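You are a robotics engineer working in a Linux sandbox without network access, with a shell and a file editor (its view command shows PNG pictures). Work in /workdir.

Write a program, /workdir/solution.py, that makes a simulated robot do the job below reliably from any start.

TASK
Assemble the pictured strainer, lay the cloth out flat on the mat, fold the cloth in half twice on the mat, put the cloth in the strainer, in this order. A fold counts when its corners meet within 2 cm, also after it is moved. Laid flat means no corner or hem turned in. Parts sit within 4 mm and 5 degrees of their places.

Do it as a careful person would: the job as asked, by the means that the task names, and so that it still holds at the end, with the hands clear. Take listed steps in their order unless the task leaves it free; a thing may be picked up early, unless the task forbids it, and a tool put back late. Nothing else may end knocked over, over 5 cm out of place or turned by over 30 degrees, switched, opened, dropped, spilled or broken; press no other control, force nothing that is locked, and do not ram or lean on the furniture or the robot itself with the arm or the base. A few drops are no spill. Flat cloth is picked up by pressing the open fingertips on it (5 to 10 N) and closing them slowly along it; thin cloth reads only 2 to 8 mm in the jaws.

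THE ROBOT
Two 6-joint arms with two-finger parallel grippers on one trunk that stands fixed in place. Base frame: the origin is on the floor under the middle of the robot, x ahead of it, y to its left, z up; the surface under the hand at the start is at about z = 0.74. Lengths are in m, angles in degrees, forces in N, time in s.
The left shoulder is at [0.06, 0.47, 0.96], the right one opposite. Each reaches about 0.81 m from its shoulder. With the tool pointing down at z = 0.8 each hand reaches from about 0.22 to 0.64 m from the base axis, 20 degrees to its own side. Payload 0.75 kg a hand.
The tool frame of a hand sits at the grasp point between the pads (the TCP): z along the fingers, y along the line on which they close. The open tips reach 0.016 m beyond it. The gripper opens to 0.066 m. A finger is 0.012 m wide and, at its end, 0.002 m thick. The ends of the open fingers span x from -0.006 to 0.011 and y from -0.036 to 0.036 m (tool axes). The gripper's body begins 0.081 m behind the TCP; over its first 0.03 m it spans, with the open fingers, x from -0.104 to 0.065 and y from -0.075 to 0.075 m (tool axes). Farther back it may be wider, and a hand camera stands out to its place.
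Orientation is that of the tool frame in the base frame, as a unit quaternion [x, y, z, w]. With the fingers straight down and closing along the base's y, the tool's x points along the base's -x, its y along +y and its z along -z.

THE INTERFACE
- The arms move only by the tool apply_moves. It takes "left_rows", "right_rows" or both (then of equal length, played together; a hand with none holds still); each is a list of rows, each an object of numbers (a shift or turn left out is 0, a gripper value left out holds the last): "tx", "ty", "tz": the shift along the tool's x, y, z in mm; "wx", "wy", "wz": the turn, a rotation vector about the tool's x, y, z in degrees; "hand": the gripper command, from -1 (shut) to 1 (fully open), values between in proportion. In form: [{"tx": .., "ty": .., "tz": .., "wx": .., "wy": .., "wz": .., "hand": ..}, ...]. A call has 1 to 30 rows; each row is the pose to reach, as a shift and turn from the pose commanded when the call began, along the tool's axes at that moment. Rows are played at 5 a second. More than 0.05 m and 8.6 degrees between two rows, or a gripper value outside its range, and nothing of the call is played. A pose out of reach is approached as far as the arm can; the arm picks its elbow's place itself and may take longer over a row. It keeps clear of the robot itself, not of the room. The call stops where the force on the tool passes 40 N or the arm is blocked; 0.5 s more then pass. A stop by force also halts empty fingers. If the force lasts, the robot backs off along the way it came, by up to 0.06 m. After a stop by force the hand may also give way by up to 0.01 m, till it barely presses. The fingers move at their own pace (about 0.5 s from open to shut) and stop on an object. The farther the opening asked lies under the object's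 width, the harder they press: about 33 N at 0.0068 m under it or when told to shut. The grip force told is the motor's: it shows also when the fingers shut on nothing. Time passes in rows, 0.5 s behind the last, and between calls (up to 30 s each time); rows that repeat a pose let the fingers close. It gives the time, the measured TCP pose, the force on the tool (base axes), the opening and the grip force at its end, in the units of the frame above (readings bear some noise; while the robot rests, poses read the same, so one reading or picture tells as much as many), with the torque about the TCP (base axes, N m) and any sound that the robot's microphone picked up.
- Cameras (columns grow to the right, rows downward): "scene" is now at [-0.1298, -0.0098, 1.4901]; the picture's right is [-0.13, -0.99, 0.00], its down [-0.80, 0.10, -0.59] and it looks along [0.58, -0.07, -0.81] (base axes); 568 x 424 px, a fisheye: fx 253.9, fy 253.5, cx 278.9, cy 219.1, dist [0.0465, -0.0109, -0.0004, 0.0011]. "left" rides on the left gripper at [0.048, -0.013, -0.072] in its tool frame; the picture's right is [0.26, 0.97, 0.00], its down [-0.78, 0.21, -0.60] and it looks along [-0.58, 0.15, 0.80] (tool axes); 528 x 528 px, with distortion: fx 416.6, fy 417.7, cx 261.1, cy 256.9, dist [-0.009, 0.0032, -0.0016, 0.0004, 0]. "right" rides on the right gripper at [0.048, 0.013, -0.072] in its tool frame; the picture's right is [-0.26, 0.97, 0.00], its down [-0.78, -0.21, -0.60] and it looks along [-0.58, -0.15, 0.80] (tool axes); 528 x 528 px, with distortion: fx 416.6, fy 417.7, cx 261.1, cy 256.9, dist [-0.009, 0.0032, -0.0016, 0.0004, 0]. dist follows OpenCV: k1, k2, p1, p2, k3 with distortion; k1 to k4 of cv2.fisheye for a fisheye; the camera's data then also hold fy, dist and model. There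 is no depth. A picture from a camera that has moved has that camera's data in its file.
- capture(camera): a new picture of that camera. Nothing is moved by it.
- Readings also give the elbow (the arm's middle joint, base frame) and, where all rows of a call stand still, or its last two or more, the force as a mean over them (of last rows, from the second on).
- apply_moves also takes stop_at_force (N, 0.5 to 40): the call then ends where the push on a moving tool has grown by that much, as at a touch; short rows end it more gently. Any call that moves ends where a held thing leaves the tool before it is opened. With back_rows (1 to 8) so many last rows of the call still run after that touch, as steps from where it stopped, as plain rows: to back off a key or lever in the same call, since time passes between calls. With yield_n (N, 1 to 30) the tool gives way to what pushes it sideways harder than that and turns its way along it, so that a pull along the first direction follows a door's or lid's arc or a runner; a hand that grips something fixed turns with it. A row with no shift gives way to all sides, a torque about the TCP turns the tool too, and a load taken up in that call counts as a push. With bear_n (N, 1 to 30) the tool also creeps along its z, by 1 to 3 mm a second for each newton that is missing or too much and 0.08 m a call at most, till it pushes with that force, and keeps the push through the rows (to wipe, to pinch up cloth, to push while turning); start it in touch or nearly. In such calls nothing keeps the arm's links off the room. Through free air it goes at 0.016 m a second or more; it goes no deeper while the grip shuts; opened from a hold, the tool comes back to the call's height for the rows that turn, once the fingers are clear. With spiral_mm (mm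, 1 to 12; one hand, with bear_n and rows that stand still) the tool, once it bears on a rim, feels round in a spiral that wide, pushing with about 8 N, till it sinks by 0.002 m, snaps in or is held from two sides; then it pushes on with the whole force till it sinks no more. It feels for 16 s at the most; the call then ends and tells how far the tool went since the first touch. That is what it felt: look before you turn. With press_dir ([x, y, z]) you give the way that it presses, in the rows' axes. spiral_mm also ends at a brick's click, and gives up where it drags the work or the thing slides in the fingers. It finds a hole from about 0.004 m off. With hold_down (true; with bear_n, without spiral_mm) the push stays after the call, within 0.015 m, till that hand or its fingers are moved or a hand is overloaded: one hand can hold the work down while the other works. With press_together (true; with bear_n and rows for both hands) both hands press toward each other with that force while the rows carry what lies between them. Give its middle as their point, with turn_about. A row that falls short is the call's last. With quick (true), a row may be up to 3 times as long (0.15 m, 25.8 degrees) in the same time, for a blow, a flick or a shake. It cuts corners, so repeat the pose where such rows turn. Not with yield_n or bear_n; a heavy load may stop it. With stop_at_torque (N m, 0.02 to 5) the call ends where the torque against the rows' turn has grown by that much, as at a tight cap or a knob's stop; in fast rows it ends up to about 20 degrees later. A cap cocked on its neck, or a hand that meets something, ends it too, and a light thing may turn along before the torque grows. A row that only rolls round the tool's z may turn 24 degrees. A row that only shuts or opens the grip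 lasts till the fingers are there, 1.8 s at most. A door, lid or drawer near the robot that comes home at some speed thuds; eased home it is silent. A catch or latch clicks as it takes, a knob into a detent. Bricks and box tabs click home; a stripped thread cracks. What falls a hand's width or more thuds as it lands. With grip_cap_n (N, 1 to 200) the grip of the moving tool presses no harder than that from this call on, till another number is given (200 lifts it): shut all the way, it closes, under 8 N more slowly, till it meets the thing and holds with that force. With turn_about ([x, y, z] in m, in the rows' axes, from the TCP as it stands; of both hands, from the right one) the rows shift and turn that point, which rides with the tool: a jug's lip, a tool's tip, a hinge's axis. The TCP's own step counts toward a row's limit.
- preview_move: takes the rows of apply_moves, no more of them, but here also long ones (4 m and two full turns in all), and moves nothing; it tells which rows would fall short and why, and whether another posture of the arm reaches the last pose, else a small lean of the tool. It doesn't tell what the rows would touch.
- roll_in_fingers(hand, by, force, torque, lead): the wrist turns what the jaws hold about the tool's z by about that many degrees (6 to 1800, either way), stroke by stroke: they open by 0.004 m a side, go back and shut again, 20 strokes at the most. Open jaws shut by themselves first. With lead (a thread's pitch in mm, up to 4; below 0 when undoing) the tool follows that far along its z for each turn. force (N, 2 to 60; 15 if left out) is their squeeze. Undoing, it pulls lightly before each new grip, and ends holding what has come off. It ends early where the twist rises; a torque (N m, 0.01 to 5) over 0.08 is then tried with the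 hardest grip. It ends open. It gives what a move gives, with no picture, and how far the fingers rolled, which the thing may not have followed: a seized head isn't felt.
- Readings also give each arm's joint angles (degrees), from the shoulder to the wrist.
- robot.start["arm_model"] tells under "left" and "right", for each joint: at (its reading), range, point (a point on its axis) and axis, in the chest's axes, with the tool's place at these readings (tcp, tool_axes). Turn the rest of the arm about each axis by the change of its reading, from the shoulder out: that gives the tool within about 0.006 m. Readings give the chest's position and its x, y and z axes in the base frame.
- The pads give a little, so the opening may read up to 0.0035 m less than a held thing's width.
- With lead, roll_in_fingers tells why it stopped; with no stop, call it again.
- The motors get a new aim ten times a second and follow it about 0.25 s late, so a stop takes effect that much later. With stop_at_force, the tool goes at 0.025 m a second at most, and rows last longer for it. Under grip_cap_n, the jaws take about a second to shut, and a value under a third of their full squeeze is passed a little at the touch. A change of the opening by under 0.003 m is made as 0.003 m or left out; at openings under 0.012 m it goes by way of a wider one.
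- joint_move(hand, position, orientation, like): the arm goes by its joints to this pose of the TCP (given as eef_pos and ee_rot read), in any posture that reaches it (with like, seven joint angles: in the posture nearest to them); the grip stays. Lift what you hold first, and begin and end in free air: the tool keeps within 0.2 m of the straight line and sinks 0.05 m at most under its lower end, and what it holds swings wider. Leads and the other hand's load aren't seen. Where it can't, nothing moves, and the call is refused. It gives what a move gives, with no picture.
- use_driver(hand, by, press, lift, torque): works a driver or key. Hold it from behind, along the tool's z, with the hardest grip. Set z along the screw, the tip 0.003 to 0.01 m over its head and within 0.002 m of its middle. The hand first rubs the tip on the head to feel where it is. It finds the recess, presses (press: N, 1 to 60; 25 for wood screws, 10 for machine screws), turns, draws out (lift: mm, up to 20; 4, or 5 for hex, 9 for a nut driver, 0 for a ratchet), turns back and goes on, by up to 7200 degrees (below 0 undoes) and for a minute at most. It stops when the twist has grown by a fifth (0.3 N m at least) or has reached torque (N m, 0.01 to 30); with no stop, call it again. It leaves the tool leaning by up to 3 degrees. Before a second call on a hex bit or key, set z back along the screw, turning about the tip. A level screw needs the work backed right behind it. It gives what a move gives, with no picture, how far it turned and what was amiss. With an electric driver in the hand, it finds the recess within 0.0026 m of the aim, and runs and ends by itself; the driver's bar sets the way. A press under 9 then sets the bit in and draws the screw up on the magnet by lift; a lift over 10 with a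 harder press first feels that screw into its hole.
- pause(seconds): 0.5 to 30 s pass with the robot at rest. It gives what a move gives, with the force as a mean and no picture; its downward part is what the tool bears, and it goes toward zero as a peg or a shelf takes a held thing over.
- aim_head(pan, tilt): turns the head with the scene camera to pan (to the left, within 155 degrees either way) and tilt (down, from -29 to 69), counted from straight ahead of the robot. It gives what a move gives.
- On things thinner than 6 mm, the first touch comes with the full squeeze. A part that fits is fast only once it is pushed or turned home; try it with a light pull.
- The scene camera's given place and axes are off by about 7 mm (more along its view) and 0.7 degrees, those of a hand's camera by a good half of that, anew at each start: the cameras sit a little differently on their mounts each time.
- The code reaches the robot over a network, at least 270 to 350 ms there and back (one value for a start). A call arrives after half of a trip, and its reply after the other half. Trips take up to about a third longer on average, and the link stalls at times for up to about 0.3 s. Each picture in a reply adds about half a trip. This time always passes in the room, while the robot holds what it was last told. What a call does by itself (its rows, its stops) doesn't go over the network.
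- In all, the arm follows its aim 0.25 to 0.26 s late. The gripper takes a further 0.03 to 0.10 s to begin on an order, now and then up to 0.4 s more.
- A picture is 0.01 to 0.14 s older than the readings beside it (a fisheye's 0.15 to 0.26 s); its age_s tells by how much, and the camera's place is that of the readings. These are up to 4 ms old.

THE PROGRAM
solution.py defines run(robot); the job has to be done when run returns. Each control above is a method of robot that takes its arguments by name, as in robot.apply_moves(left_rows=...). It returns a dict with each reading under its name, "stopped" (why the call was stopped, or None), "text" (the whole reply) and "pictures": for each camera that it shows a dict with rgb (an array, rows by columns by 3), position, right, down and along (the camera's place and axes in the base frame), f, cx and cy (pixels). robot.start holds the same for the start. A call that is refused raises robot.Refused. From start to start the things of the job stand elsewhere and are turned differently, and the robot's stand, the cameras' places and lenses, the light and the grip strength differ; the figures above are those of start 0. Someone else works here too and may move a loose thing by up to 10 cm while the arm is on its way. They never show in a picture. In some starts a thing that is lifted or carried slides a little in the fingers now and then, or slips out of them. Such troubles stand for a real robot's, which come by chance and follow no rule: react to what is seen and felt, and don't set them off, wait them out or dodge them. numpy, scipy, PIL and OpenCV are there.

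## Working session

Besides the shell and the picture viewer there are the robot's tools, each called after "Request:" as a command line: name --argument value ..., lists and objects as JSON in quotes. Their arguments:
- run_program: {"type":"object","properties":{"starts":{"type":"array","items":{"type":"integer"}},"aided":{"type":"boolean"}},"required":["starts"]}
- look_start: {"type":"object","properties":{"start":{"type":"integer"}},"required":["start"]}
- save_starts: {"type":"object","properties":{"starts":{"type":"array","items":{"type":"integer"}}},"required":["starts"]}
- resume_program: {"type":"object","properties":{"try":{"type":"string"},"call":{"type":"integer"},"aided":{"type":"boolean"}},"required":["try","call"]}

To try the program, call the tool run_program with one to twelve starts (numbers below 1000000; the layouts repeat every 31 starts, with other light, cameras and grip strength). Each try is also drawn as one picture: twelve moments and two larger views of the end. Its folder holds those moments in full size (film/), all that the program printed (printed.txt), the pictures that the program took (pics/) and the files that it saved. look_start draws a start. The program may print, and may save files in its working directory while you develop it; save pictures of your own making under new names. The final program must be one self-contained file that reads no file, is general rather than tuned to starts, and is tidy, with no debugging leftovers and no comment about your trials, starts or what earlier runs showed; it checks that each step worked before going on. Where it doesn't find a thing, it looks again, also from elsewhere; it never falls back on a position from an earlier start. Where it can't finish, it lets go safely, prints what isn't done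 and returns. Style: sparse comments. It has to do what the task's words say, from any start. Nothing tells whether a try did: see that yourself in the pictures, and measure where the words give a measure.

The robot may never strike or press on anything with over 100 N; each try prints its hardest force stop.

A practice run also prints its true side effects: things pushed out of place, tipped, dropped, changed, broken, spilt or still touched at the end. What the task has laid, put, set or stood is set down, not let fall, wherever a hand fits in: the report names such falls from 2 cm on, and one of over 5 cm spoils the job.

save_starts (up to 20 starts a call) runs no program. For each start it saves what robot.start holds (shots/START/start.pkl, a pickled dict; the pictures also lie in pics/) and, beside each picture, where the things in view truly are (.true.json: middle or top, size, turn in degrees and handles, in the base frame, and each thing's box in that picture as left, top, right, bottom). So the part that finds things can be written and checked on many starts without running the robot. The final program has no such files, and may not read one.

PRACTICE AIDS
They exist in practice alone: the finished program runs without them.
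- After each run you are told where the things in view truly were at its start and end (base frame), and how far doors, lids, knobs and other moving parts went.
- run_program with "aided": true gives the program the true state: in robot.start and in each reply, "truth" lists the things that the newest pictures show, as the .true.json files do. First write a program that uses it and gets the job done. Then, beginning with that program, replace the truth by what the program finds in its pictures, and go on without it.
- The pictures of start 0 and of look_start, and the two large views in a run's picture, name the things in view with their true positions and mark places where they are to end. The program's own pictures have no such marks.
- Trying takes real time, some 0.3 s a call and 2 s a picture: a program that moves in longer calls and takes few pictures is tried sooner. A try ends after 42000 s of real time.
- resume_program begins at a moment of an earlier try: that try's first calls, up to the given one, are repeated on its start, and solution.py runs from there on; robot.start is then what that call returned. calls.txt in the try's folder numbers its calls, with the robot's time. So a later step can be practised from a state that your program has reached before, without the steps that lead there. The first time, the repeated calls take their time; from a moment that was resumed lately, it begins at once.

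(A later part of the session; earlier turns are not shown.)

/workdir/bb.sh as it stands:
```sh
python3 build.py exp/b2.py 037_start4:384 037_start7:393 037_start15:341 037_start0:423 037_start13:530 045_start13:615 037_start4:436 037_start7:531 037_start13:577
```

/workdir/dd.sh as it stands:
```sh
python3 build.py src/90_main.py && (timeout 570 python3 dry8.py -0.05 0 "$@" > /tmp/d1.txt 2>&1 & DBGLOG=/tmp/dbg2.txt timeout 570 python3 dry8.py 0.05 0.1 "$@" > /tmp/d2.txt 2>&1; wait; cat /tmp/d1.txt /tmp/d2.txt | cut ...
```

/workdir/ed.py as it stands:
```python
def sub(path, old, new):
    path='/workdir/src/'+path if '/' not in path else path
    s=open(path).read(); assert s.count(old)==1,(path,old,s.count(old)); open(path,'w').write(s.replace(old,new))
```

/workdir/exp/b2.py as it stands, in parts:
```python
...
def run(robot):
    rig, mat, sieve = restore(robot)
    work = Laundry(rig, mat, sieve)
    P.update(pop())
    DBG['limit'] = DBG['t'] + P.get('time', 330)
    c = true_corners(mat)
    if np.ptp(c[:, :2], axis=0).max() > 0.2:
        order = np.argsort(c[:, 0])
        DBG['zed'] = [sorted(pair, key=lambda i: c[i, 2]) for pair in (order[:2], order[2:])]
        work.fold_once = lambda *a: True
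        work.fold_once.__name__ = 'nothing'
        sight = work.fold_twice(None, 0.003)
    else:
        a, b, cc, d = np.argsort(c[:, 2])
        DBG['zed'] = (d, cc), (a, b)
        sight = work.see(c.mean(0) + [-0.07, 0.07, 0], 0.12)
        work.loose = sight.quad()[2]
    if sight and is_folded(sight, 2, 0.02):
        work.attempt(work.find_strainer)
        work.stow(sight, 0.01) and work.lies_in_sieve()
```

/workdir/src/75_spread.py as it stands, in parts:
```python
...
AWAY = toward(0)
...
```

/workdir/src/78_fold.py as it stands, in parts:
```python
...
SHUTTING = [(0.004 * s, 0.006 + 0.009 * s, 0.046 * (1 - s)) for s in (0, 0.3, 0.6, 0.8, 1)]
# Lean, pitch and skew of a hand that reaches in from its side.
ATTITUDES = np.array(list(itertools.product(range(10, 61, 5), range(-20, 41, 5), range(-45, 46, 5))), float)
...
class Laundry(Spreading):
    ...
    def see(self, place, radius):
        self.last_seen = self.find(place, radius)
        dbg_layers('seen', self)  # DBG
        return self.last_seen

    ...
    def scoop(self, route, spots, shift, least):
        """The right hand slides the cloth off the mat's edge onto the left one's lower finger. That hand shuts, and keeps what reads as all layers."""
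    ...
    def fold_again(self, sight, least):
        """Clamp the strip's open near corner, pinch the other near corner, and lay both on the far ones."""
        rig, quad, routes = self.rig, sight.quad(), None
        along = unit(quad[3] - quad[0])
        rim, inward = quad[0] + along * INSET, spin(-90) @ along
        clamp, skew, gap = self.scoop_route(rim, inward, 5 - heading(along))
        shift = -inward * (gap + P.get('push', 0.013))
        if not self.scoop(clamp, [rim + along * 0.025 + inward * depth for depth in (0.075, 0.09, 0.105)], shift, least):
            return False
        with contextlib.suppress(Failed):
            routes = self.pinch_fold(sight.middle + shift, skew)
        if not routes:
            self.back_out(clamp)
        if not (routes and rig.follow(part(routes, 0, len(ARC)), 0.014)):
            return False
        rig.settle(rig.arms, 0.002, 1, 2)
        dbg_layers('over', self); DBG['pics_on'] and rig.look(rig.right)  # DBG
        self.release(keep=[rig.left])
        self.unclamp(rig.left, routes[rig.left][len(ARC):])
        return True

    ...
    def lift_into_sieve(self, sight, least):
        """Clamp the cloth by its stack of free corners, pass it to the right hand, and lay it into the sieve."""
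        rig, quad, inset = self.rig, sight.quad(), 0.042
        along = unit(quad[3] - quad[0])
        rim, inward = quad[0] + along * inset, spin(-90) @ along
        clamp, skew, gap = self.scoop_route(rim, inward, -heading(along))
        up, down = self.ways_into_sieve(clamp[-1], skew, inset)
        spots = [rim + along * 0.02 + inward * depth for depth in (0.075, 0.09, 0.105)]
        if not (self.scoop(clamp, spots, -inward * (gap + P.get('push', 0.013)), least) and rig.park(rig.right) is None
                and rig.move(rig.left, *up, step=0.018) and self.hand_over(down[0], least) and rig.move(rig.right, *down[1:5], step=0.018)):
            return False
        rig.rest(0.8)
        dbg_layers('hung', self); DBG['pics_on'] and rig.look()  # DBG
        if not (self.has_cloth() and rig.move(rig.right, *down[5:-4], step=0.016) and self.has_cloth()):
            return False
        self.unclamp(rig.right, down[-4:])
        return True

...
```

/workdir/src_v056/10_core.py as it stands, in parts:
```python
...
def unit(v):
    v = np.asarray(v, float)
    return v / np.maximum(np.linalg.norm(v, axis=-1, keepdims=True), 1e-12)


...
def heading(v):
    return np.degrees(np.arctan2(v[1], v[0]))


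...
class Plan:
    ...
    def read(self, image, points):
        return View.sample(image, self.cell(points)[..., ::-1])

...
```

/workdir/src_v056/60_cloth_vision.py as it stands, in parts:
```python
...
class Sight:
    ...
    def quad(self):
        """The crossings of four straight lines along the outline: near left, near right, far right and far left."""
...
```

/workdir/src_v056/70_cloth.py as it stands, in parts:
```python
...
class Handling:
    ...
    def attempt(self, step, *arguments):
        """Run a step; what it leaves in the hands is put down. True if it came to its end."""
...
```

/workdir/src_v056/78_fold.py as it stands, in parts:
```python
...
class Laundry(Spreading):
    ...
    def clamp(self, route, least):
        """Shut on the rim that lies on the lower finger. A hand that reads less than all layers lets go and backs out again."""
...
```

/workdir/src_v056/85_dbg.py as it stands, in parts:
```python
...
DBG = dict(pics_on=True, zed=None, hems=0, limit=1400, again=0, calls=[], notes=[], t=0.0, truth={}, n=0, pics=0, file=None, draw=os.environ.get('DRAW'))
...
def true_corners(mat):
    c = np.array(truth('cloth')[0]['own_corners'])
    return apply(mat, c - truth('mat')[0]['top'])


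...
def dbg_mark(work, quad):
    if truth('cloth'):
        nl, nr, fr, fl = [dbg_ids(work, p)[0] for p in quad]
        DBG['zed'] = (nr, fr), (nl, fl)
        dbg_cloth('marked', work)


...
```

```bash
cd /workdir && sed -n 268,360p src/70_cloth.py && sed -n 1,32p src/75_spread.py && cat src/60_cloth_vision.py && cat build.py
```

```text
            done = done and rig.follow({arm: [shifted(T, lead[arm])] for arm, T in poses.items()}, 0.008, forces=dict.fromkeys(arms, -4.5 * UP))
            lead = {arm: np.clip(lead[arm] + 0.5 * at(tips(T) - tips(arm.tool()), 0), -0.015, 0.015) for arm, T in poses.items()}
            dbg('drawn', i, [(mm(tips(arm.tool()) - tips(T)).tolist(), last_force(arm)) for arm, T in poses.items()]); dbg_layers('D', self)  # DBG
        rig.follow({arm: [shifted(arm.tool(), UP * z) for z in (0.002, 0.02)] for arm in arms}, 0.01)
        self.withdraw(arms)
        return done

    def draw(self, spots, middles, swings):
        """Draw the cloth with a shut hand on each spot, so that its middle passes through the points, turned by the swings."""
        pinches = {arm: Pinch(spot, heading(spot - middles[0]), 0, slack=90) for arm, spot in spots.items()}
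        points = {arm: [at(p + spin(s) @ (spot - middles[0]), MAT_TOP + 0.008) for p, s in zip(middles[1:], swings[1:])] for arm, spot in spots.items()}
        turns = dict.fromkeys(spots, swings[1:])
        poses = self.choose(pinches, points, turns)[1]
        if not poses:
            raise Failed('the hands do not reach across the cloth')
        routes = self.plan(poses, points, turns)[1]
        dbg('draw', [[int(norm(upright(T)[0])) for T in [poses[arm]] + route] for arm, route in routes.items()])  # DBG
        return self.drag({arm: [standing(at(tips(T), MAT_TOP + 0.002), T[:3, :3], 0.004) for T in [poses[arm]] + route] for arm, route in routes.items()}, 0.0)

    def gather(self, pinches, poses):
        """Press the open fingertips down and close them slowly."""
        rig, arms = self.rig, list(poses)
        rig.settle(arms, 0.002, 1, 2)
        if not rig.follow({arm: [shifted(T, -UP * 0.001)] for arm, T in poses.items()}, 0.006):
            return False
        rig.play({arm: [arm.goal] * 2 for arm in arms}, None, {arm: np.outer([0.5, 1], -pinches[arm].press * UP) for arm in arms})
        dbg('pressed', [(arm.name, mm(difference(arm.tool(), T)), last_force(arm), np.round(T[:3, 0], 1), int(norm(upright(T)[0]))) for arm, T in poses.items()])  # DBG
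        shares = np.linspace(0, 1, 6)[1:]
        slides = {arm: toward(pinches[arm].closing) * pinches[arm].slide for arm in arms}
        routes = {arm: [shifted(T, slides[arm] * s) for s in shares] for arm, T in poses.items()}
        forces = {arm: 50 * slides[arm] - pinches[arm].press * UP for arm in arms}
        widths = {arm: pinch.opening + (pinch.gap - pinch.opening) * shares for arm, pinch in pinches.items()}
        done = rig.play(rig.lines(routes, 0.05), widths, forces)
        if not done and 'left the tool' in rig.stopped:
            # A first wrinkle that slips from between the fingers ends the call early.
            done = rig.follow(part(routes, -1), widths={arm: widths[arm][-1] for arm in arms}, forces=forces)
        dbg('pinched', [(arm.name, arm.width, mm(difference(arm.tool(), routes[arm][-1]))[:3]) for arm in arms], [round(pinches[arm].opening * 1000) for arm in arms])  # DBG
        return done

    def has_cloth(self):
        return not self.rig.stopped and all(arm.width > EMPTY for arm in self.rig.holding)

    def held_at(self):
        return {arm: tips(arm.tool(arm.goal)) for arm in self.rig.holding}

    def carry(self, routes, turns=None, step=0.025, lean=0):
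        """Take the fingertips through the routes. True if the cloth is still held at the end."""
        planned = self.plan({arm: arm.tool(arm.goal) for arm in routes}, routes, turns, lean)[1]
        if not planned:
            raise Failed('the hands do not reach the cloth\'s place')
        self.rig.follow(planned, step)
        return self.has_cloth()

    def release(self, style=PLAIN, way=np.zeros(3), keep=()):
        """Open while the hands move along way, which unrolls the pinched hem, and rise. The arms in keep hold on."""
        rig = self.rig
        poses, rig.holding = {arm: arm.tool(arm.goal) for arm in rig.holding if arm not in keep}, list(keep)
        way = way * (style.sweep > 0)
        ends = self.plan(poses, {arm: [tips(T) + way * style.opening / 2 + UP * style.lift] for arm, T in poses.items()})[1]
        paths = rig.lines({arm: [nudged(T, difference(ends[arm][0] if ends else T, T) * s) for s in (1 / 3, 2 / 3, 1)] for arm, T in poses.items()}, 0.05)
        rig.play(paths, {arm: np.linspace(0, style.opening, len(path) + 1)[1:] for arm, path in paths.items()})
        self.withdraw(list(poses), way * style.sweep)

    def withdraw(self, arms, sweep=np.zeros(3)):
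        poses = {arm: arm.tool(arm.goal) for arm in arms}
        straight = {arm: [shifted(T, UP * 0.1)] for arm, T in poses.items()}
        self.rig.follow(self.way_up(poses, sweep) or self.way_up(poses) or straight, 0.018)

    def put_down(self):
        """Lower whatever the hands still hold, and let go."""
        points = self.held_at()
        with contextlib.suppress(Failed):
            if max(p[2] for p in points.values()) > MAT_TOP + 0.03:
                low = {arm: np.clip(at(p, 0), self.middle + [-0.12, -0.12, 0.02], self.middle + [0.1, 0.35, 0.02]) for arm, p in points.items()}
                self.carry({arm: [at(low[arm], p[2]), low[arm]] for arm, p in points.items()})
        self.release()

    def attempt(self, step, *arguments):
        """Run a step; what it leaves in the hands is put down. True if it came to its end."""
        done = False
        dbg_time(); dbg('STEP', step.__name__)  # DBG
        with contextlib.suppress(Failed, self.rig.robot.Refused):
            step = dbg_trouble(step)  # DBG
            done = step(*arguments)
        if self.rig.holding:
            self.put_down()
        dbg('DONE', step.__name__, done, dbg_widths(self))  # DBG
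        return done


# ---------------------------------------------------------------- laying the cloth flat

AWAY = toward(0)
# Where the fingertips meet, along the hem and inward from a corner, and their opening.
HEM_GRIPS = [(0.014, 0.011, 0.032), (0.014, 0.016, 0.04)]
ONE_LAYER = 0.0033


def corner_pinch(corner, along, grip, straight=False):
    """A pinch across that hem of the corner which runs most nearly along the given way; also the hem's direction."""
    inset, depth, opening = grip
    side = np.sign(np.cross(along, corner.inward)[2]) or 1
    hem = along if straight else spin(-45 * side) @ corner.inward
    inward = spin(90 * side) @ hem
    return Pinch(corner.place + hem * inset + inward * depth, heading(inward), opening, slack=45, creep=0.006), hem


def tip_pinch(corner, top_layer):
    """A pinch across the corner's tip; a narrow one takes only the top layer."""
    depth, opening = (0.02, 0.026) if top_layer else (0.015, 0.042)
    return Pinch(corner.place + corner.inward * depth, heading(corner.inward) + 90, opening, slack=45)


def second_pinches(sight, held, doubled):
    """Costs and pinches on a corner next to the held one or, unless the cloth lies doubled, on a hem by the farthest."""
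    farthest = norm(sight.outline - held).max()
    for corner in sight.corners:
        distance = norm(corner.place - held)
        if doubled:
            if 0.17 < distance < 0.29:


# ---------------------------------------------------------------- seeing the cloth

SIDE = 0.27
TABLE_EDGE = 0.236
STRIPE = 0.035
Corner = collections.namedtuple('Corner', 'place inward angle doubt index')


def stripes(view):
    return ramp(view.red, 0.2, 0.5) * ramp(view.blue, -0.36, -0.26) * ~view.dark


def paleness(view):
    return ramp(view.blue, -0.34, -0.25) * ramp(view.red, -0.07, -0.01) * ramp(view.blue, 0.03, -0.02) * ~view.dark


def linen(view):
    """How much each pixel looks like the cloth. Paper is told from it by being a little bluer."""
    pale = paleness(view)
    plain = (pale > 0.9) & (view.red < 0.1)
    striped = plain & (blur(stripes(view), 3) > 0.02)
    if striped.sum() < 30:
        return pale
    paper = plain & (blur((view.blue - np.median(view.blue[striped]) - 0.036) * plain, 2.5) > 0)
    paper = cv2.morphologyEx(np.uint8(paper), cv2.MORPH_OPEN, disc(2))
    count, labels, stats, _ = cv2.connectedComponentsWithStats(paper)
    sheets = np.isin(labels, np.flatnonzero(stats[:, cv2.CC_STAT_AREA] > 500)) & (paper > 0)
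    return pale * (1 - cv2.dilate(np.uint8(sheets), disc(3)))


def bright(view):
    """Which pixels are about as bright as the cloth: that tells it from the grey floor and the sieve's mesh."""
    light, near = view.light + view.red, blur(stripes(view) * linen(view), 3) > 0.1
    return light > np.percentile(light[near], 60) - 0.5 if near.any() else ~view.dark


def cloth_places(view):
    """Where the scene camera shows bright, faintly striped patches on the table, the likeliest first."""
    plan = Plan([0.51, 0, TABLE + 0.015], 0.28, 0.67, 0.003)
    pale, red, light, seen = plan.map(view, linen(view), view.red, view.light)
    patch = cv2.morphologyEx(np.uint8((pale > 0.5) & (light > np.median(light[seen]) + 0.1)), cv2.MORPH_OPEN, disc(3))
    count, labels, _, middles = cv2.connectedComponentsWithStats(patch)
    lines = ramp(red - cv2.morphologyEx(red, cv2.MORPH_OPEN, disc(3)), 0.03, 0.1) * cv2.erode(patch, disc(2))
    weights = np.bincount(labels.ravel(), lines.ravel(), count)
    return [plan.place(middles[i, ::-1]) for i in np.argsort(-weights)[:2] if weights[i] > 3]


def line_through(points):
    """A point on the line that fits the points, and its direction."""
    line = cv2.fitLine(np.float32(points[:, :2] * 1000), cv2.DIST_HUBER, 2, 0.01, 0.001).ravel().astype(float)
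    return at(line[2:] / 1000, points[0, 2]), at(line[:2], 0)


def crossing(a, b):
    return a[0] + a[1] * np.linalg.lstsq(np.c_[a[1], -b[1]], b[0] - a[0], rcond=None)[0][0]


class Sight:
    """The cloth's footprint as the views show it."""

    def __init__(self, views, centre, half=0.3, step=0.001):
        self.views = views  # DBG
        for view in views:
            hands = cv2.morphologyEx(np.uint8(view.dark), cv2.MORPH_OPEN, disc(6))
            view.hidden = view.hidden | (cv2.dilate(hands, disc(8)) > 0)
        self.plan = plan = Plan(centre + UP * 0.001, half, half, step)
        in_sieve = centre[2] > MAT_TOP + 0.01
        on_table = (plan.points[..., 0] > TABLE_EDGE + 0.008) & ~in_sieve
        likeness = hull(plan, views, paleness if in_sieve else linen) * np.maximum(hull(plan, views, bright), on_table)
        mask = cv2.morphologyEx(np.uint8(blur(likeness, 1) > 0.5), cv2.MORPH_OPEN, disc((0.004 if in_sieve else 0.002) / step))
        mask = cv2.morphologyEx(mask, cv2.MORPH_CLOSE, disc(0.003 / step))
        self.maps = [plan.map(view, stripes(view), view.light) for view in views]
        self.red, seen = np.max([(red * seen, seen) for red, _, seen in self.maps], 0)
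        count, labels = cv2.connectedComponents(mask)
        weights = np.bincount(labels.ravel(), self.red.ravel() * mask.ravel(), count)
        mask = np.uint8((labels == np.argmax(weights)) & (mask > 0))
        contours = cv2.findContours(mask, cv2.RETR_EXTERNAL, cv2.CHAIN_APPROX_NONE)[0]
        self.mask = cv2.drawContours(mask, contours, -1, 1, -1) > 0
        self.outline = plan.place(contours[0][:, 0, ::-1]) if contours else np.zeros((0, 3))
        self.points = plan.points[self.mask]
        self.area = self.mask.sum() * (step / SIDE) ** 2
        self.found = self.area > 0.06 and weights.max() * step ** 2 > 5e-5
        self.middle = (self.points.min(0) + self.points.max(0)) / 2 if self.found else centre
        self.seen = cv2.erode(np.uint8(seen), disc(3), borderValue=0)
        self.seen_by_all = cv2.erode(np.uint8(np.min([seen for _, _, seen in self.maps] or [seen], 0)), disc(3))
        self.whole = self.found and plan.read(self.seen, self.outline).mean() > 0.995
        dbg_sight(self)  # DBG

    def inward(self, p, radius=0.03):
        near = self.points[norm(self.points[:, :2] - p[:2]) < radius]
        return unit(at(near.mean(0) - p, 0))

    def gap(self, p):
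        return norm(self.outline[:, :2] - p[:2]).min()

    def walk(self, start, steps):
        return self.outline[(start + np.asarray(steps)) % len(self.outline)]

    def shading(self, p):
        """How unevenly the cloth round p is lit: little where it lies flat."""
        near = (norm(self.plan.points[..., :2] - p[:2]) < 0.022) & (cv2.erode(np.uint8(self.mask), disc(1)) > 0)
        samples = [light[near & seen & (red < 0.05)] for red, light, seen in self.maps]
        return np.mean([sample.std() for sample in samples if len(sample) > 40] or [0.1])

    def unlike_corner(self, place, inward):
        """How poorly the stripes near place match those of the cloth's corners, which have one beside either hem."""
        along = np.arange(0.006, 0.034, 0.002)[:, None]
        misfits = []
        for u, v in itertools.permutations([spin(45) @ inward, spin(-45) @ inward]):
            stripe = max(self.plan.read(self.red, place + u * along + v * (gap + slope * (along - 0.006))).mean()
                         - abs(gap - STRIPE) / 0.04 - 0.7 * abs(slope)
                         for gap in STRIPE + np.linspace(-0.01, 0.01, 11) for slope in np.linspace(-0.3, 0.3, 7))
            margin = self.plan.read(self.red, place + u * along + v * np.arange(0.003, 0.022, 0.002)[:, None, None]).mean()
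            misfits.append(1.8 * (1 - max(stripe, 0)) + 15 * min(margin, 0.1))
        return min(misfits)

    def corners(self):
        """The convex corners of the outline, those most like a corner of flat cloth first."""
        out, reach = self.outline, 22
        back, ahead = unit(np.roll(out, reach, 0) - out), unit(np.roll(out, -reach, 0) - out)
        sharpness = np.where(self.plan.read(self.mask, out + unit(back + ahead) * 0.006) > 0.5, (back * ahead).sum(1), -1)
        found = []
        for i in np.flatnonzero((sharpness >= maximum_filter1d(sharpness, 2 * reach, mode='wrap')) & (sharpness > -0.7)):
            legs = [self.walk(i, way * np.arange(6, 34)) for way in (1, -1)]
            lines = [line_through(leg) for leg in legs]
            ways = [way * np.sign(way @ (leg[-1] - leg[0])) for (_, way), leg in zip(lines, legs)]
            angle, place = np.degrees(np.arccos(np.clip(ways[0] @ ways[1], -1, 1))), crossing(*lines)
            blunt, inward = min(self.gap(place), 0.015), unit(ways[0] + ways[1])
            place = place if blunt < 0.005 else out[i]
            doubt = (max(angle - 90, 0) / 29 + blunt / 0.03 + min(self.shading(out[i]), 0.1) / 0.042 + self.unlike_corner(place, inward)
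                     + 3 * (self.plan.read(self.seen, place[None])[0] < 0.5))
            found.append(Corner(place, inward, angle, doubt, i))
        return sorted(found, key=lambda corner: corner.doubt)

    def legs(self, corner):
        """The points up to which the outline runs straight from the corner, both ways."""
        for way in (1, -1):
            walk = self.walk(corner.index, way * np.arange(130))
            bows = [np.abs(np.cross(walk[:n] - corner.place, unit(walk[n] - corner.place))[:, 2]).max() for n in range(20, 130)]
            yield walk[19 + np.argmax(np.r_[bows, 1] > 0.005)]

    def off_hem(self, a, b):
        """How far the outline between two corners is from being a straight edge as long as the cloth's side."""
        count = wrap(b.index - a.index, len(self.outline))
        edge = self.walk(a.index, np.arange(abs(count) + 1, dtype=int) * int(np.sign(count)))
        bow = np.abs(np.cross(edge - a.place, unit(b.place - a.place))[:, 2]).max()
        return abs(norm(b.place - a.place) - SIDE) + bow

    def pairs(self):
        """Pairs of corners that may be neighbouring corners of the cloth, with their doubts, the likeliest first."""
        found = [(a.doubt + b.doubt + min(self.off_hem(a, b) / 0.02, 2), a, b) for a, b in itertools.combinations(self.corners, 2)
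                 if 0.14 < norm(a.place - b.place) < SIDE + 0.025]
        return sorted(found, key=lambda pair: pair[0])

    def quad(self):
        """The crossings of four straight lines along the outline: near left, near right, far right and far left."""
        box = np.array([at(p, self.plan.z) for p in cv2.boxPoints(cv2.minAreaRect(np.float32(self.outline[:, :2])))])
        for band in (0.03, 0.012, 0.008):
            lines = []
            for a, b in zip(box, np.roll(box, -1, 0)):
                along, across = ((self.outline - a) @ np.c_[unit(b - a), np.cross(unit(b - a), UP)]).T
                near = self.outline[(np.abs(across) < band) & (np.abs(along - norm(b - a) / 2) < 0.42 * norm(b - a))]
                lines.append(line_through(np.r_[near, [a, b]]))
            box = np.array([crossing(lines[i - 1], lines[i]) for i in range(4)])
        slant = wrap(heading(box[0] + box[1] - box[2] - box[3]), 90)
        return np.array(sorted(box, key=lambda p: (heading(p - box.mean(0)) - slant - 90) % 360))

    def rectangle(self, trust=1.0):
        """The quad's corners as the outline has them, its sides, and how far the outline strays from it (times trust where a view is blocked)."""
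        quad = self.quad()
        ends = list(zip(quad, np.roll(quad, -1, 0)))
        marks = np.concatenate([np.linspace(a, b, 60) for a, b in ends])
        distances = norm(marks[:, None, :2] - self.outline[None, :, :2])
        weights = np.maximum(self.plan.read(self.seen_by_all, np.r_[self.outline, marks]), trust)
        stray = (np.r_[distances.min(0), distances.min(1)] * weights).max()
        places = [corner.place for corner in self.corners]
        corners = np.array([min(places + [p], key=lambda q: norm(q - p) or 0.012) for p in quad])
        return corners, np.array([norm(b - a) for a, b in ends]), stray
"""build.py MAIN [final | RUN:CALL...]: concatenates src/ with the given main into solution.py; starts embed stored calibrations"""
import sys,glob,re,pickle,zlib,base64
main=sys.argv[1]; final=sys.argv[2:]==['final']
parts=[f for f in sorted(glob.glob('/workdir/src/[0-8]*.py')) if not(final and 'dbg' in f)]+main.split('+')
s=''.join(open(f).read() for f in parts)
if final: s=''.join(l for l in s.splitlines(True) if not l.rstrip().endswith('# DBG')); s=re.sub(r'\n{4,}','\n\n\n',s).rstrip()+'\n'
else:
    states={}
    for spec in sys.argv[2:]:
        if spec=='fresh':
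            for g in glob.glob('/workdir/state/*.pkl'):
                st=pickle.load(open(g,'rb'))[1]; states[-1-st['start']]=dict(st,truth={'mat':st['truth']['mat']})
            continue
        run,call=spec.split(':'); t=[float(l.split()[1]) for l in open(f'/workdir/runs/{run}/calls.txt') if l.split()[0]==call][0]
        states[t]=pickle.load(open(f"/workdir/state/{re.search(r'start([0-9]+)',run)[1]}.pkl",'rb'))[1]
    s+='\n\nrun = recorded(run)\nSTATES = '+repr(base64.b64encode(zlib.compress(pickle.dumps(states))).decode())+'\n'
open('/workdir/solution.py','w').write(s); compile(s,'solution.py','exec')
```

```bash
cd /workdir && sh dd.sh two turn stow 2>&1 | tail -70; grep -E "=====|scoop|turnover|slide|leans" /tmp/dbg.txt /tmp/dbg2.txt | cut -d']' -f2- | cut -c1-200 | grep -A4 -E "===== [-0-9.]+ (two|stow)$"
```

```text
-0.05 turn True rows 69 cpu 7.2 {'jump': 0.123, 'gap': 0.012}
-0.05 turn_2 True rows 71 cpu 8.1 {'jump': 0.207, 'gap': 0.011}
-0.05 turn_3 True rows 76 cpu 7.4 {'jump': 0.139, 'gap': 0.011}
-0.05 turn_b True rows 54 cpu 3.9 {'jump': 0.181, 'gap': 0.01}
-0.05 two True rows 152 cpu 1.5 {'jump': 0.168, 'gap': 0.011}
-0.05 two_l True rows 166 cpu 1.3 {'jump': 0.192, 'gap': 0.012}
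-0.05 two_r True rows 167 cpu 1.2 {'jump': 0.2, 'gap': 0.013}
-0.05 two_f True rows 163 cpu 1.3 {'jump': 0.184, 'gap': 0.006}
-0.05 two_n True rows 167 cpu 1.4 {'jump': 0.18, 'gap': 0.008}
-0.05 two_back False rows 92 cpu 0.7 {'jump': 0.168, 'gap': 0.011}
-0.05 stow True rows 249 cpu 1.0 {'jump': 0.228, 'gap': 0.008}
-0.05 stow_l True rows 223 cpu 0.9 {'jump': 0.235, 'gap': 0.005}
-0.05 stow_r True rows 224 cpu 0.8 {'jump': 0.202, 'gap': 0.012}
-0.05 stow_f True rows 224 cpu 0.9 {'jump': 0.228, 'gap': 0.01}
-0.05 stow_n True rows 223 cpu 0.8 {'jump': 0.204, 'gap': 0.012}
0.0 turn True rows 68 cpu 7.5 {'jump': 0.153, 'gap': 0.011}
0.0 turn_2 True rows 68 cpu 7.4 {'jump': 0.185, 'gap': 0.011}
0.0 turn_3 True rows 70 cpu 7.1 {'jump': 0.185, 'gap': 0.012}
0.0 turn_b True rows 59 cpu 3.8 {'jump': 0.185, 'gap': 0.01}
0.0 two True rows 160 cpu 1.2 {'jump': 0.225, 'gap': 0.016}
0.0 two_l True rows 166 cpu 1.2 {'jump': 0.253, 'gap': 0.023}
0.0 two_r True rows 166 cpu 1.2 {'jump': 0.198, 'gap': 0.012}
0.0 two_f True rows 165 cpu 1.2 {'jump': 0.193, 'gap': 0.023}
0.0 two_n True rows 166 cpu 1.2 {'jump': 0.225, 'gap': 0.02}
0.0 two_back False rows 90 cpu 0.5 {'jump': 0.177, 'gap': 0.016}
0.0 stow True rows 246 cpu 0.9 {'jump': 0.235, 'gap': 0.022}
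0.0 stow_l True rows 217 cpu 0.7 {'jump': 0.237, 'gap': 0.022}
0.0 stow_r True rows 217 cpu 0.8 {'jump': 0.212, 'gap': 0.018}
0.0 stow_f True rows 220 cpu 0.8 {'jump': 0.234, 'gap': 0.017}
0.0 stow_n True rows 216 cpu 0.8 {'jump': 0.214, 'gap': 0.013}
0.05 turn True rows 70 cpu 5.6 {'jump': 0.139, 'gap': 0.011}
0.05 turn_2 True rows 66 cpu 5.3 {'jump': 0.153, 'gap': 0.011}
0.05 turn_3 True rows 68 cpu 5.6 {'jump': 0.201, 'gap': 0.012}
0.05 turn_b True rows 59 cpu 3.3 {'jump': 0.263, 'gap': 0.011}
0.05 two True rows 166 cpu 1.2 {'jump': 0.263, 'gap': 0.011}
0.05 two_l True rows 164 cpu 1.1 {'jump': 0.263, 'gap': 0.011}
0.05 two_r True rows 166 cpu 1.0 {'jump': 0.263, 'gap': 0.011}
0.05 two_f True rows 164 cpu 1.2 {'jump': 0.263, 'gap': 0.011}
0.05 two_n True rows 164 cpu 1.1 {'jump': 0.263, 'gap': 0.01}
0.05 two_back False rows 87 cpu 0.5 {'jump': 0.263, 'gap': 0.011}
0.05 stow True rows 251 cpu 0.8 {'jump': 0.222, 'gap': 0.025}
0.05 stow_l True rows 216 cpu 0.7 {'jump': 0.223, 'gap': 0.025}
0.05 stow_r True rows 217 cpu 0.7 {'jump': 0.221, 'gap': 0.025}
0.05 stow_f True rows 217 cpu 0.7 {'jump': 0.222, 'gap': 0.025}
0.05 stow_n True rows 217 cpu 0.7 {'jump': 0.222, 'gap': 0.025}
0.1 turn True rows 66 cpu 5.2 {'jump': 0.209, 'gap': 0.012}
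0.1 turn_2 True rows 66 cpu 4.9 {'jump': 0.211, 'gap': 0.012}
0.1 turn_3 True rows 66 cpu 5.3 {'jump': 0.272, 'gap': 0.012}
0.1 turn_b FAILED the hands do not reach across the cloth rows 12 cpu 2.1 {'jump': 0.15, 'gap': 0.039}
0.1 two False rows 31 cpu 0.5 {'jump': 0.096, 'gap': 0.04}
0.1 two_l True rows 154 cpu 1.2 {'jump': 0.431, 'gap': 0.04}
0.1 two_r False rows 56 cpu 0.5 {'jump': 0.092, 'gap': 0.029}
0.1 two_f False rows 43 cpu 0.4 {'jump': 0.106, 'gap': 0.04}
0.1 two_n True rows 151 cpu 1.1 {'jump': 0.202, 'gap': 0.04}
0.1 two_back False rows 54 cpu 0.5 {'jump': 0.096, 'gap': 0.017}
0.1 stow True rows 212 cpu 0.8 {'jump': 0.186, 'gap': 0.025}
0.1 stow_l True rows 217 cpu 0.7 {'jump': 0.186, 'gap': 0.025}
0.1 stow_r True rows 215 cpu 0.8 {'jump': 0.188, 'gap': 0.025}
0.1 stow_f True rows 218 cpu 0.8 {'jump': 0.186, 'gap': 0.025}
0.1 stow_n True rows 217 cpu 0.7 {'jump': 0.189, 'gap': 0.025}
 ===== -0.05 two
 scoop 55 10 7.9604 0.015 [0.3493 0.1228 0.7566] [ 28.  40. 115.  94.  51. -61.]
 slide right 12 [0.37   0.0368 0.745 ] [ 0.0014  0.028  -0.    ] 0 [-0.8 -0.6 -0.1]
 turnover 180 0 0 50 [0.5642 0.1101 0.76  ]
 ===== -0.05 two_l
--
 ===== -0.05 stow
 scoop 55 0 0.0 0.0177 [0.348  0.1216 0.7566] [ 30.  38. 122. 110.  47. -67.]
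 leans [50, 45, 40, 35, 25, 19, 50, 50, 45, 40, 40, 40, 40, 40, 40, 40, 40, 35, 35, 40, 40, 40] 83 0.025
 slide right 12 [0.368 0.034 0.745] [ 0.      0.0307 -0.    ] 0 [-0.8 -0.6 -0.1]
 ===== -0.05 stow_l
--
 ===== 0.0 two
 scoop 55 15 16.9965 0.0163 [0.3636 0.1737 0.7566] [ 19.  41. 113.  81.  57. -60.]
 slide right 48 [0.3702 0.0842 0.745 ] [ 0.0061  0.0286 -0.    ] 0 [-0.5 -0.8 -0.3]
 turnover 180 12 3 50 [0.5746 0.1261 0.76  ]
 ===== 0.0 two_l
--
 ===== 0.0 stow
 scoop 55 0 0.0 0.0177 [0.348  0.1716 0.7566] [ 22.  36. 126. 105.  51. -71.]
 leans [50, 45, 40, 35, 25, 19, 50, 50, 45, 40, 40, 40, 40, 40, 40, 40, 40, 35, 35, 40, 40, 40] 83 0.025
 slide right 48 [0.368 0.084 0.745] [ 0.      0.0307 -0.    ] 0 [-0.5 -0.8 -0.3]
 ===== 0.0 stow_l
--
 ===== 0.05 two
 scoop 55 25 26.1425 0.0183 [0.3817 0.2253 0.7566] [ 11.  44. 105.  65.  67. -58.]
 slide right 96 [0.3733 0.1341 0.745 ] [ 0.0113  0.0292 -0.    ] 0 [-0.4 -0.7 -0.6]
 turnover 180 21 -3 50 [0.5811 0.1431 0.76  ]
 ===== 0.05 two_l
--
 ===== 0.05 stow
 scoop 55 0 0.0 0.0177 [0.348  0.2216 0.7566] [ 13.  36. 130.  98.  53. -74.]
 leans [50, 45, 40, 35, 25, 19, 50, 50, 45, 40, 40, 40, 40, 40, 40, 40, 40, 35, 35, 40, 40, 40] 83 0.025
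 slide right 88 [0.368 0.134 0.745] [ 0.      0.0307 -0.    ] 0 [-0.4 -0.7 -0.6]
 ===== 0.05 stow_l
--
 ===== 0.1 two
 scoop 55 35 35.0337 0.0221 [0.4024 0.277  0.7566] [  6.  48.  94.  52.  78. -58.]
 ===== 0.1 two_l
 scoop 55 30 30.5391 0.0083 [0.3963 0.2762 0.7566] [  5.  46.  99.  55.  74. -59.]
 slide right 124 [0.3724 0.1678 0.745 ] [ 0.0092  0.0192 -0.    ] 0 [-0.3 -0.6 -0.7]
--
 ===== 0.1 stow
 scoop 55 0 0.0001 0.0177 [0.348  0.2716 0.7566] [  4.  35. 132.  89.  56. -76.]
 leans [50, 45, 40, 35, 25, 19, 50, 50, 45, 40, 40, 40, 40, 40, 40, 40, 40, 35, 35, 40, 40, 40] 83 0.025
 slide right 112 [0.368 0.154 0.745] [ 0.      0.0307 -0.    ] 0 [-0.4 -0.6 -0.7]
 ===== 0.1 stow_l
```

```bash
cd /workdir && python3 - <<'E'
from ed import sub
sub('src/78_fold.py',"""        if not self.scoop(clamp, [rim + along * 0.025 + inward * depth for depth in (0.075, 0.09, 0.105)], shift, least):""",
"""        if not self.scoop(clamp, rim + PUSHES @ [along, inward], shift, least):""")
sub('src/78_fold.py',"""        spots = [rim + along * 0.02 + inward * depth for depth in (0.075, 0.09, 0.105)]
        if not (self.scoop(clamp, spots, -inward""","""        if not (self.scoop(clamp, rim + PUSHES @ [along, inward], -inward""")
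sub('src/78_fold.py',"""# Lean, pitch and skew of a hand""","""# Where the other hand may bear on the cloth to push it there: how far along and in from the clamp.
PUSHES = np.array([(0.022, 0.075), (0.022, 0.09), (0.022, 0.105), (0.022, 0.115), (0.01, 0.115)])
# Lean, pitch and skew of a hand""")
import re
s=open('src/85_dbg.py').read()
s=re.sub(r"SYM = .*\nVARIANTS = .*\n","VARIANTS = {}\n",s); open('src/85_dbg.py','w').write(s)
sub('exp/b2.py',"""        work.fold_once = lambda *a: True
""","""        work.fold_once = lambda *a: True
        sight = work.see(work.place, 0.17)
        middle = sight.quad().mean(0)
        offset = unit(sight.quad()[3] - sight.quad()[0]) * 0.075
        swing = 90 - heading(offset)
        work.attempt(work.draw, {rig.left: middle + offset + [0, 0.025, 0], rig.right: middle - offset - [0, 0.025, 0]}, np.linspace(middle, work.place - AWAY * 0.03, 9), np.linspace(0, swing, 9))
        c = true_corners(mat)
        order = np.argsort(c[:, 1])
        DBG['zed'] = [sorted(pair, key=lambda i: c[i, 2]) for pair in (order[2:], order[:2])]
""")
sub('src/85_dbg.py',"DBG['zed'] = (nr, fr), (nl, fl)","DBG['zed'] = (nl, fl), (nr, fr)")
E
timeout 500 sh -c 'python3 build.py src/90_main.py; python3 dry8.py 0.1 two turn stow' | cut -c1-150; sh bb.sh; echo "time=420" > QUEUE; ls STOP 2>/dev/null
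```

```text
0.1 turn True rows 66 cpu 5.3 {'jump': 0.209, 'gap': 0.012}
0.1 turn_2 True rows 66 cpu 5.0 {'jump': 0.211, 'gap': 0.012}
0.1 turn_3 True rows 66 cpu 5.3 {'jump': 0.272, 'gap': 0.012}
0.1 turn_b FAILED the hands do not reach across the cloth rows 12 cpu 2.3 {'jump': 0.15, 'gap': 0.039}
0.1 two True rows 140 cpu 1.4 {'jump': 0.197, 'gap': 0.04}
0.1 two_l True rows 167 cpu 1.5 {'jump': 0.431, 'gap': 0.012}
0.1 two_r True rows 169 cpu 1.4 {'jump': 0.224, 'gap': 0.029}
0.1 two_f False rows 55 cpu 0.7 {'jump': 0.089, 'gap': 0.01}
0.1 two_n True rows 153 cpu 1.2 {'jump': 0.189, 'gap': 0.04}
0.1 two_back False rows 86 cpu 0.8 {'jump': 0.197, 'gap': 0.017}
0.1 stow True rows 254 cpu 0.9 {'jump': 0.186, 'gap': 0.025}
0.1 stow_l True rows 217 cpu 0.8 {'jump': 0.186, 'gap': 0.025}
0.1 stow_r True rows 215 cpu 0.9 {'jump': 0.188, 'gap': 0.025}
0.1 stow_f True rows 217 cpu 0.9 {'jump': 0.186, 'gap': 0.025}
0.1 stow_n True rows 216 cpu 0.9 {'jump': 0.189, 'gap': 0.025}
```

Request:
resume_program --try "037_start7" --call 393 --aided true

```text
start 7: the program ran to its end; ended at 1027 s after 170 calls; force stops 0; side effects: none; picture: runs/057_start7/film.png
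truly, at the start (base frame, m): bearer rail middle [0.557, -0.435, 0.757], turned -92.0 degrees; bearer rail middle [0.603, -0.37, 0.757], turned -90.0 degrees; bearer rail middle [0.653, -0.29, 0.757], turned -98.0 degrees; strainer middle [0.385, 0.282, 0.758], turned -84.0 degrees; cloth middle [0.596, 0.262, 0.756], its own corners [[0.646, 0.353, 0.741], [0.627, 0.245, 0.741], [0.562, 0.154, 0.741], [0.618, 0.323, 0.742]], 25% lying open; mat top [0.453, -0.05, 0.744], turned 90.0 degrees; strain sieve top [0.385, 0.282, 0.751], turned -84.0 degrees; stoneware dish middle [0.398, -0.375, 0.765], turned -90.0 degrees
truly, at the end (base frame, m): bearer rail middle [0.323, -0.374, 0.791], turned -90.0 degrees; bearer rail middle [0.398, -0.374, 0.791], turned -90.0 degrees; bearer rail middle [0.473, -0.376, 0.791], turned -90.0 degrees; strainer middle [0.397, -0.374, 0.809], turned -90.0 degrees; cloth middle [0.394, -0.378, 0.811], its own corners [[0.324, -0.43, 0.804], [0.338, -0.433, 0.805], [0.324, -0.433, 0.814], [0.324, -0.429, 0.803]], 24% lying open; mat top [0.453, -0.05, 0.744], turned 90.0 degrees; strain sieve top [0.397, -0.374, 0.802], turned -90.0 degrees; stoneware dish middle [0.398, -0.375, 0.765], turned -90.0 degrees
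```

```bash
cd /workdir; cut -c1-230 runs/057_start7/dbg.txt | grep -v -E "drawn|Z D "
```

```text
[1 721s p0] restored 7
[1 721s p0] VARIANT time=420
[11 731s p4] Z seen held [1, 0, 2] free [-11, 16, 20] h-f [-268, -30, -13] h [-23, -14] z [1, 21, -1, -3] most 274 [66.0, 66.0]
[11 731s p4] STEP draw
[11 731s p4] draw [[0, 0, 0, 0, 0, 0, 0, 0, 0], [20, 12, 8, 7, 7, 7, 7, 7, 7]]
[27 764s p4] DONE run True [0.0, 0.0]
[27 764s p4] STEP nothing
[27 764s p4] DONE run True [0.0, 0.0]
[31 770s p6] Z seen held [-17, -9, 20] free [2, 2, 1] h-f [5, 269, 9] h [199, 140] z [1, 2, 21, 1] most 275 [66.0, 65.6]
[31 770s p6] folded? 1 0.5412 [275. 142. 275. 143.] 0.0043
[31 770s p6] strip errors [33.1 78.4  0. ] 89.9246
[31 770s p6] STEP turn_strip
[31 770s p6] turn strip [33.1 78.4  0. ] 89.9246
[31 770s p6] draw [[0, 4, 0, 0, 0, 4, 0, 0], [28, 27, 19, 11, 7, 7, 16, 32]]
[46 805s p6] DONE run True [0.0, 0.0]
[51 812s p8] Z seen held [8, -18, 20] free [-2, 1, 1] h-f [-271, 15, 9] h [43, 158] z [1, 2, 21, 1] most 277 [66.0, 66.0]
[51 812s p8] folded? 1 0.5342 [137. 276. 139. 280.] 0.0038
[51 812s p8] strip errors [-4.5  1.8  0. ] 1.4184
[51 812s p8] STEP fold_again
[51 812s p8] scoop 55 10 8.7085 0.0161 [0.3455 0.1212 0.7566] [ 30.  39. 117.  89.  49. -61.]
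[58 825s p8] set [-1.9  0.  -0.3  0.1 -0.6 -0.9] -0.0
[58 825s p8] slide right 12 [0.362 0.034 0.745] [ 0.0019  0.0291 -0.    ] 0 [-0.8 -0.6 -0.1]
[68 840s p8] Z pushed held [7, -29, 25] free [-1, 1, 1] h-f [-263, 38, 16] h [57, 180] z [1, 2, 30, 5] most 272 [44.9, 66.0]
[70 843s p9] Z clamped held [5, -14, -6] free [-2, 1, 1] h-f [-257, 40, 17] h [61, 182] z [1, 2, 16, 22] most 266 [3.1, 66.0]
[70 843s p9] bite left [[4, -2, -5], [11, 1, -19]]
[73 845s p11] pulled [[331.9, 192.5], [292.2, 58.7], [572.0, 6.6], [598.8, 145.0]] [16.6 15.7]
[73 845s p11] pulled open 0.51 top 0.767 [[593, 143, 2], [339, 176, 15], [334, 189, 22], [595, 142, 1]] sides [256  16 266   2]
[73 845s p11] turnover 180 10 3 50 [0.5658 0.0797 0.76  ]
[78 854s p11] pressed [('right', array([ 0.7,  1.9,  1.6,  0.2, -0.5,  0.1]), [-2.0, -3.1, 10.0], array([-0.2, -1. ,  0. ]), 0)]
[79 856s p11] pinched [('right', 0.0024, array([1.7, 3.1, 1.8]))] [34]
[79 856s p11] Z both held [6, -14, -6] free [-3, 1, 1] h-f [-253, 45, 16] h [60, 183] z [1, 2, 15, 21] most 263 [3.1, 2.4]
[83 866s p11] Z over held [-14, -6, -12] free [-2, 2, 3] h-f [-16, 1, 21] h [298, 139] z [1, 4, 17, 29] most 30 [3.1, 2.3]
[86 871s p12] Z laid held [-14, -7, -11] free [-2, 1, 1] h-f [-16, 1, 21] h [298, 139] z [1, 2, 17, 28] most 29 [3.0, 30.3]
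[88 873s p13] Z opened held [-14, -1, -15] free [-1, 1, 1] h-f [-13, 1, 22] h [301, 139] z [1, 2, 16, 31] most 30 [16.1, 30.3]
[90 877s p13] Z released held [-15, -6, -14] free [-1, 1, 1] h-f [-10, 8, 6] h [305, 146] z [1, 2, 1, 15] most 21 [16.1, 30.3]
[90 877s p13] DONE run True [16.1, 30.3]
[93 883s p15] Z seen held [-15, -6, -14] free [-1, 1, 1] h-f [-10, 8, 6] h [305, 146] z [1, 2, 1, 15] most 21 [66.0, 66.0]
[93 883s p15] folded? 1 0.2763 [137. 139. 154. 139.] 0.0148
[93 883s p15] STEP pat
[99 897s p15] pressed [('left', array([ 1.5, -2. ,  3.2, -0.3, -0.2, -0.2]), [-2.6, 0.8, 6.6], array([-0.6,  0.7, -0.4]), 24)]
[100 899s p15] pinched [('left', 0.0, array([ 1.4, -1.1,  3.4]))] [0]
[101 902s p15] DONE run True [0.0, 66.0]
[104 906s p17] Z seen held [-15, -7, -7] free [-1, 1, 1] h-f [-11, 9, 3] h [305, 147] z [1, 2, 1, 8] most 19 [66.0, 66.0]
[104 906s p17] folded? 2 0.2805 [135. 141. 161. 136.] 0.0176
[104 906s p17] STEP find_strainer
[106 910s p18] sieve 0.8580808 0.6912 [ 0.3936 -0.3775  0.791 ] -0.4297 [{'name': 'strainer', 'centre': [0.397, -0.374, 0.809], 'size': [0.216, 0.216, 0.036], 'yaw': -90.0, 'tilt': 0, 'foot_top_z': [0.791, 0.827]}]
[106 910s p18] strainer [-1.4  0.  -0.   0.   0.  -0.5]
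[106 910s p18] DONE run True [66.0, 66.0]
[106 910s p18] folded? 2 0.2805 [135. 141. 161. 136.] 0.0176
[106 910s p18] packet errors [-153.7    1.7    0. ] 91.5626
[106 910s p18] STEP slide
[106 910s p18] slide left 32 [0.5193 0.0354 0.745 ] [-0.1537  0.0017  0.    ] 91.5626 [-1.  -0.2  0. ]
[120 934s p18] DONE run True [66.0, 66.0]
[128 945s p22] Z seen held [11, -11, -8] free [-2, -1, 1] h-f [-10, -11, 3] h [35, 155] z [1, 2, 1, 9] most 18 [66.0, 66.0]
[128 945s p22] folded? 2 0.2689 [134. 136. 136. 153.] 0.0126
[128 945s p22] packet errors [-6.3  0.5  0. ] 2.1526
[128 945s p22] STEP lift_into_sieve
[128 945s p22] scoop 55 5 5.2144 0.0193 [0.3466 0.1206 0.7566] [ 31.  38. 120.  97.  47. -64.]
[128 945s p22] leans [50, 44, 40, 35, 25, 19, 50, 50, 45, 40, 40, 40, 40, 40, 40, 40, 40, 35, 35, 40, 40, 40] 83 0.025
[134 957s p22] set [ 0.4 -0.6 -0.2 -0.1 -0.2 -0.4] 0.0
[134 957s p22] slide right 8 [0.3604 0.0298 0.745 ] [ 0.0029  0.0321 -0.    ] 0 [-0.8 -0.6 -0.1]
[144 973s p22] Z pushed held [10, -12, -8] free [0, 0, 2] h-f [-10, -10, 0] h [43, 183] z [4, 6, 1, 9] most 17 [45.0, 66.0]
[146 975s p23] Z clamped held [9, -2, -18] free [0, 1, 3] h-f [-10, -7, -3] h [42, 181] z [20, 23, 10, 28] most 20 [4.2, 66.0]
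[146 975s p23] bite left [[20, 1, -18], [24, 6, -3], [33, -8, -14], [20, 3, -16]]
[152 992s p24] Z offered held [-17, 4, -10] free [1, 1, 2] h-f [2, -9, -4] h [152, 69] z [279, 281, 271, 281] most 20 [4.1, 66.0]
[152 992s p24] bite left [[22, 3, -18], [25, 10, -7], [32, -7, -15], [22, 4, -16]]
[155 996s p25] Z clamped held [-10, 3, -11] free [4, 2, 2] h-f [3, -10, -5] h [154, 69] z [279, 281, 270, 281] most 15 [4.1, 4.1]
[155 996s p25] bite right [[30, -1, -6], [16, -5, -7], [23, 5, -16], [28, -5, -6]]
[160 1009s p25] Z hung held [11, -2, -13] free [-4, 4, 3] h-f [7, 3, 10] h [163, -239] z [278, 281, 283, 296] most 19 [66.0, 4.0]
[162 1015s p26] Z laid held [11, -1, -12] free [-3, 1, 4] h-f [6, 3, 10] h [58, -374] z [76, 80, 82, 94] most 18 [66.0, 4.0]
[164 1017s p27] Z opened held [11, -7, -13] free [-3, 2, 5] h-f [4, 1, 11] h [51, -374] z [71, 76, 78, 91] most 21 [66.0, 16.0]
[166 1021s p27] Z released held [14, 0, -9] free [0, -1, 1] h-f [7, -4, 6] h [53, -383] z [59, 60, 61, 70] most 16 [66.0, 16.0]
[166 1021s p27] DONE run True [66.0, 16.0]
[170 1026s p29] Z seen held [14, 0, -9] free [0, -1, 1] h-f [7, -4, 6] h [53, -383] z [59, 60, 61, 70] most 16 [66.0, 66.0]
[170 1026s p29] folded? 2 0.2532 [136. 125. 139. 143.] 0.0052
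[170 1026s p29] in sieve 0.0786 0.2532 False
[170 1026s p29] cpu 25.1042
```

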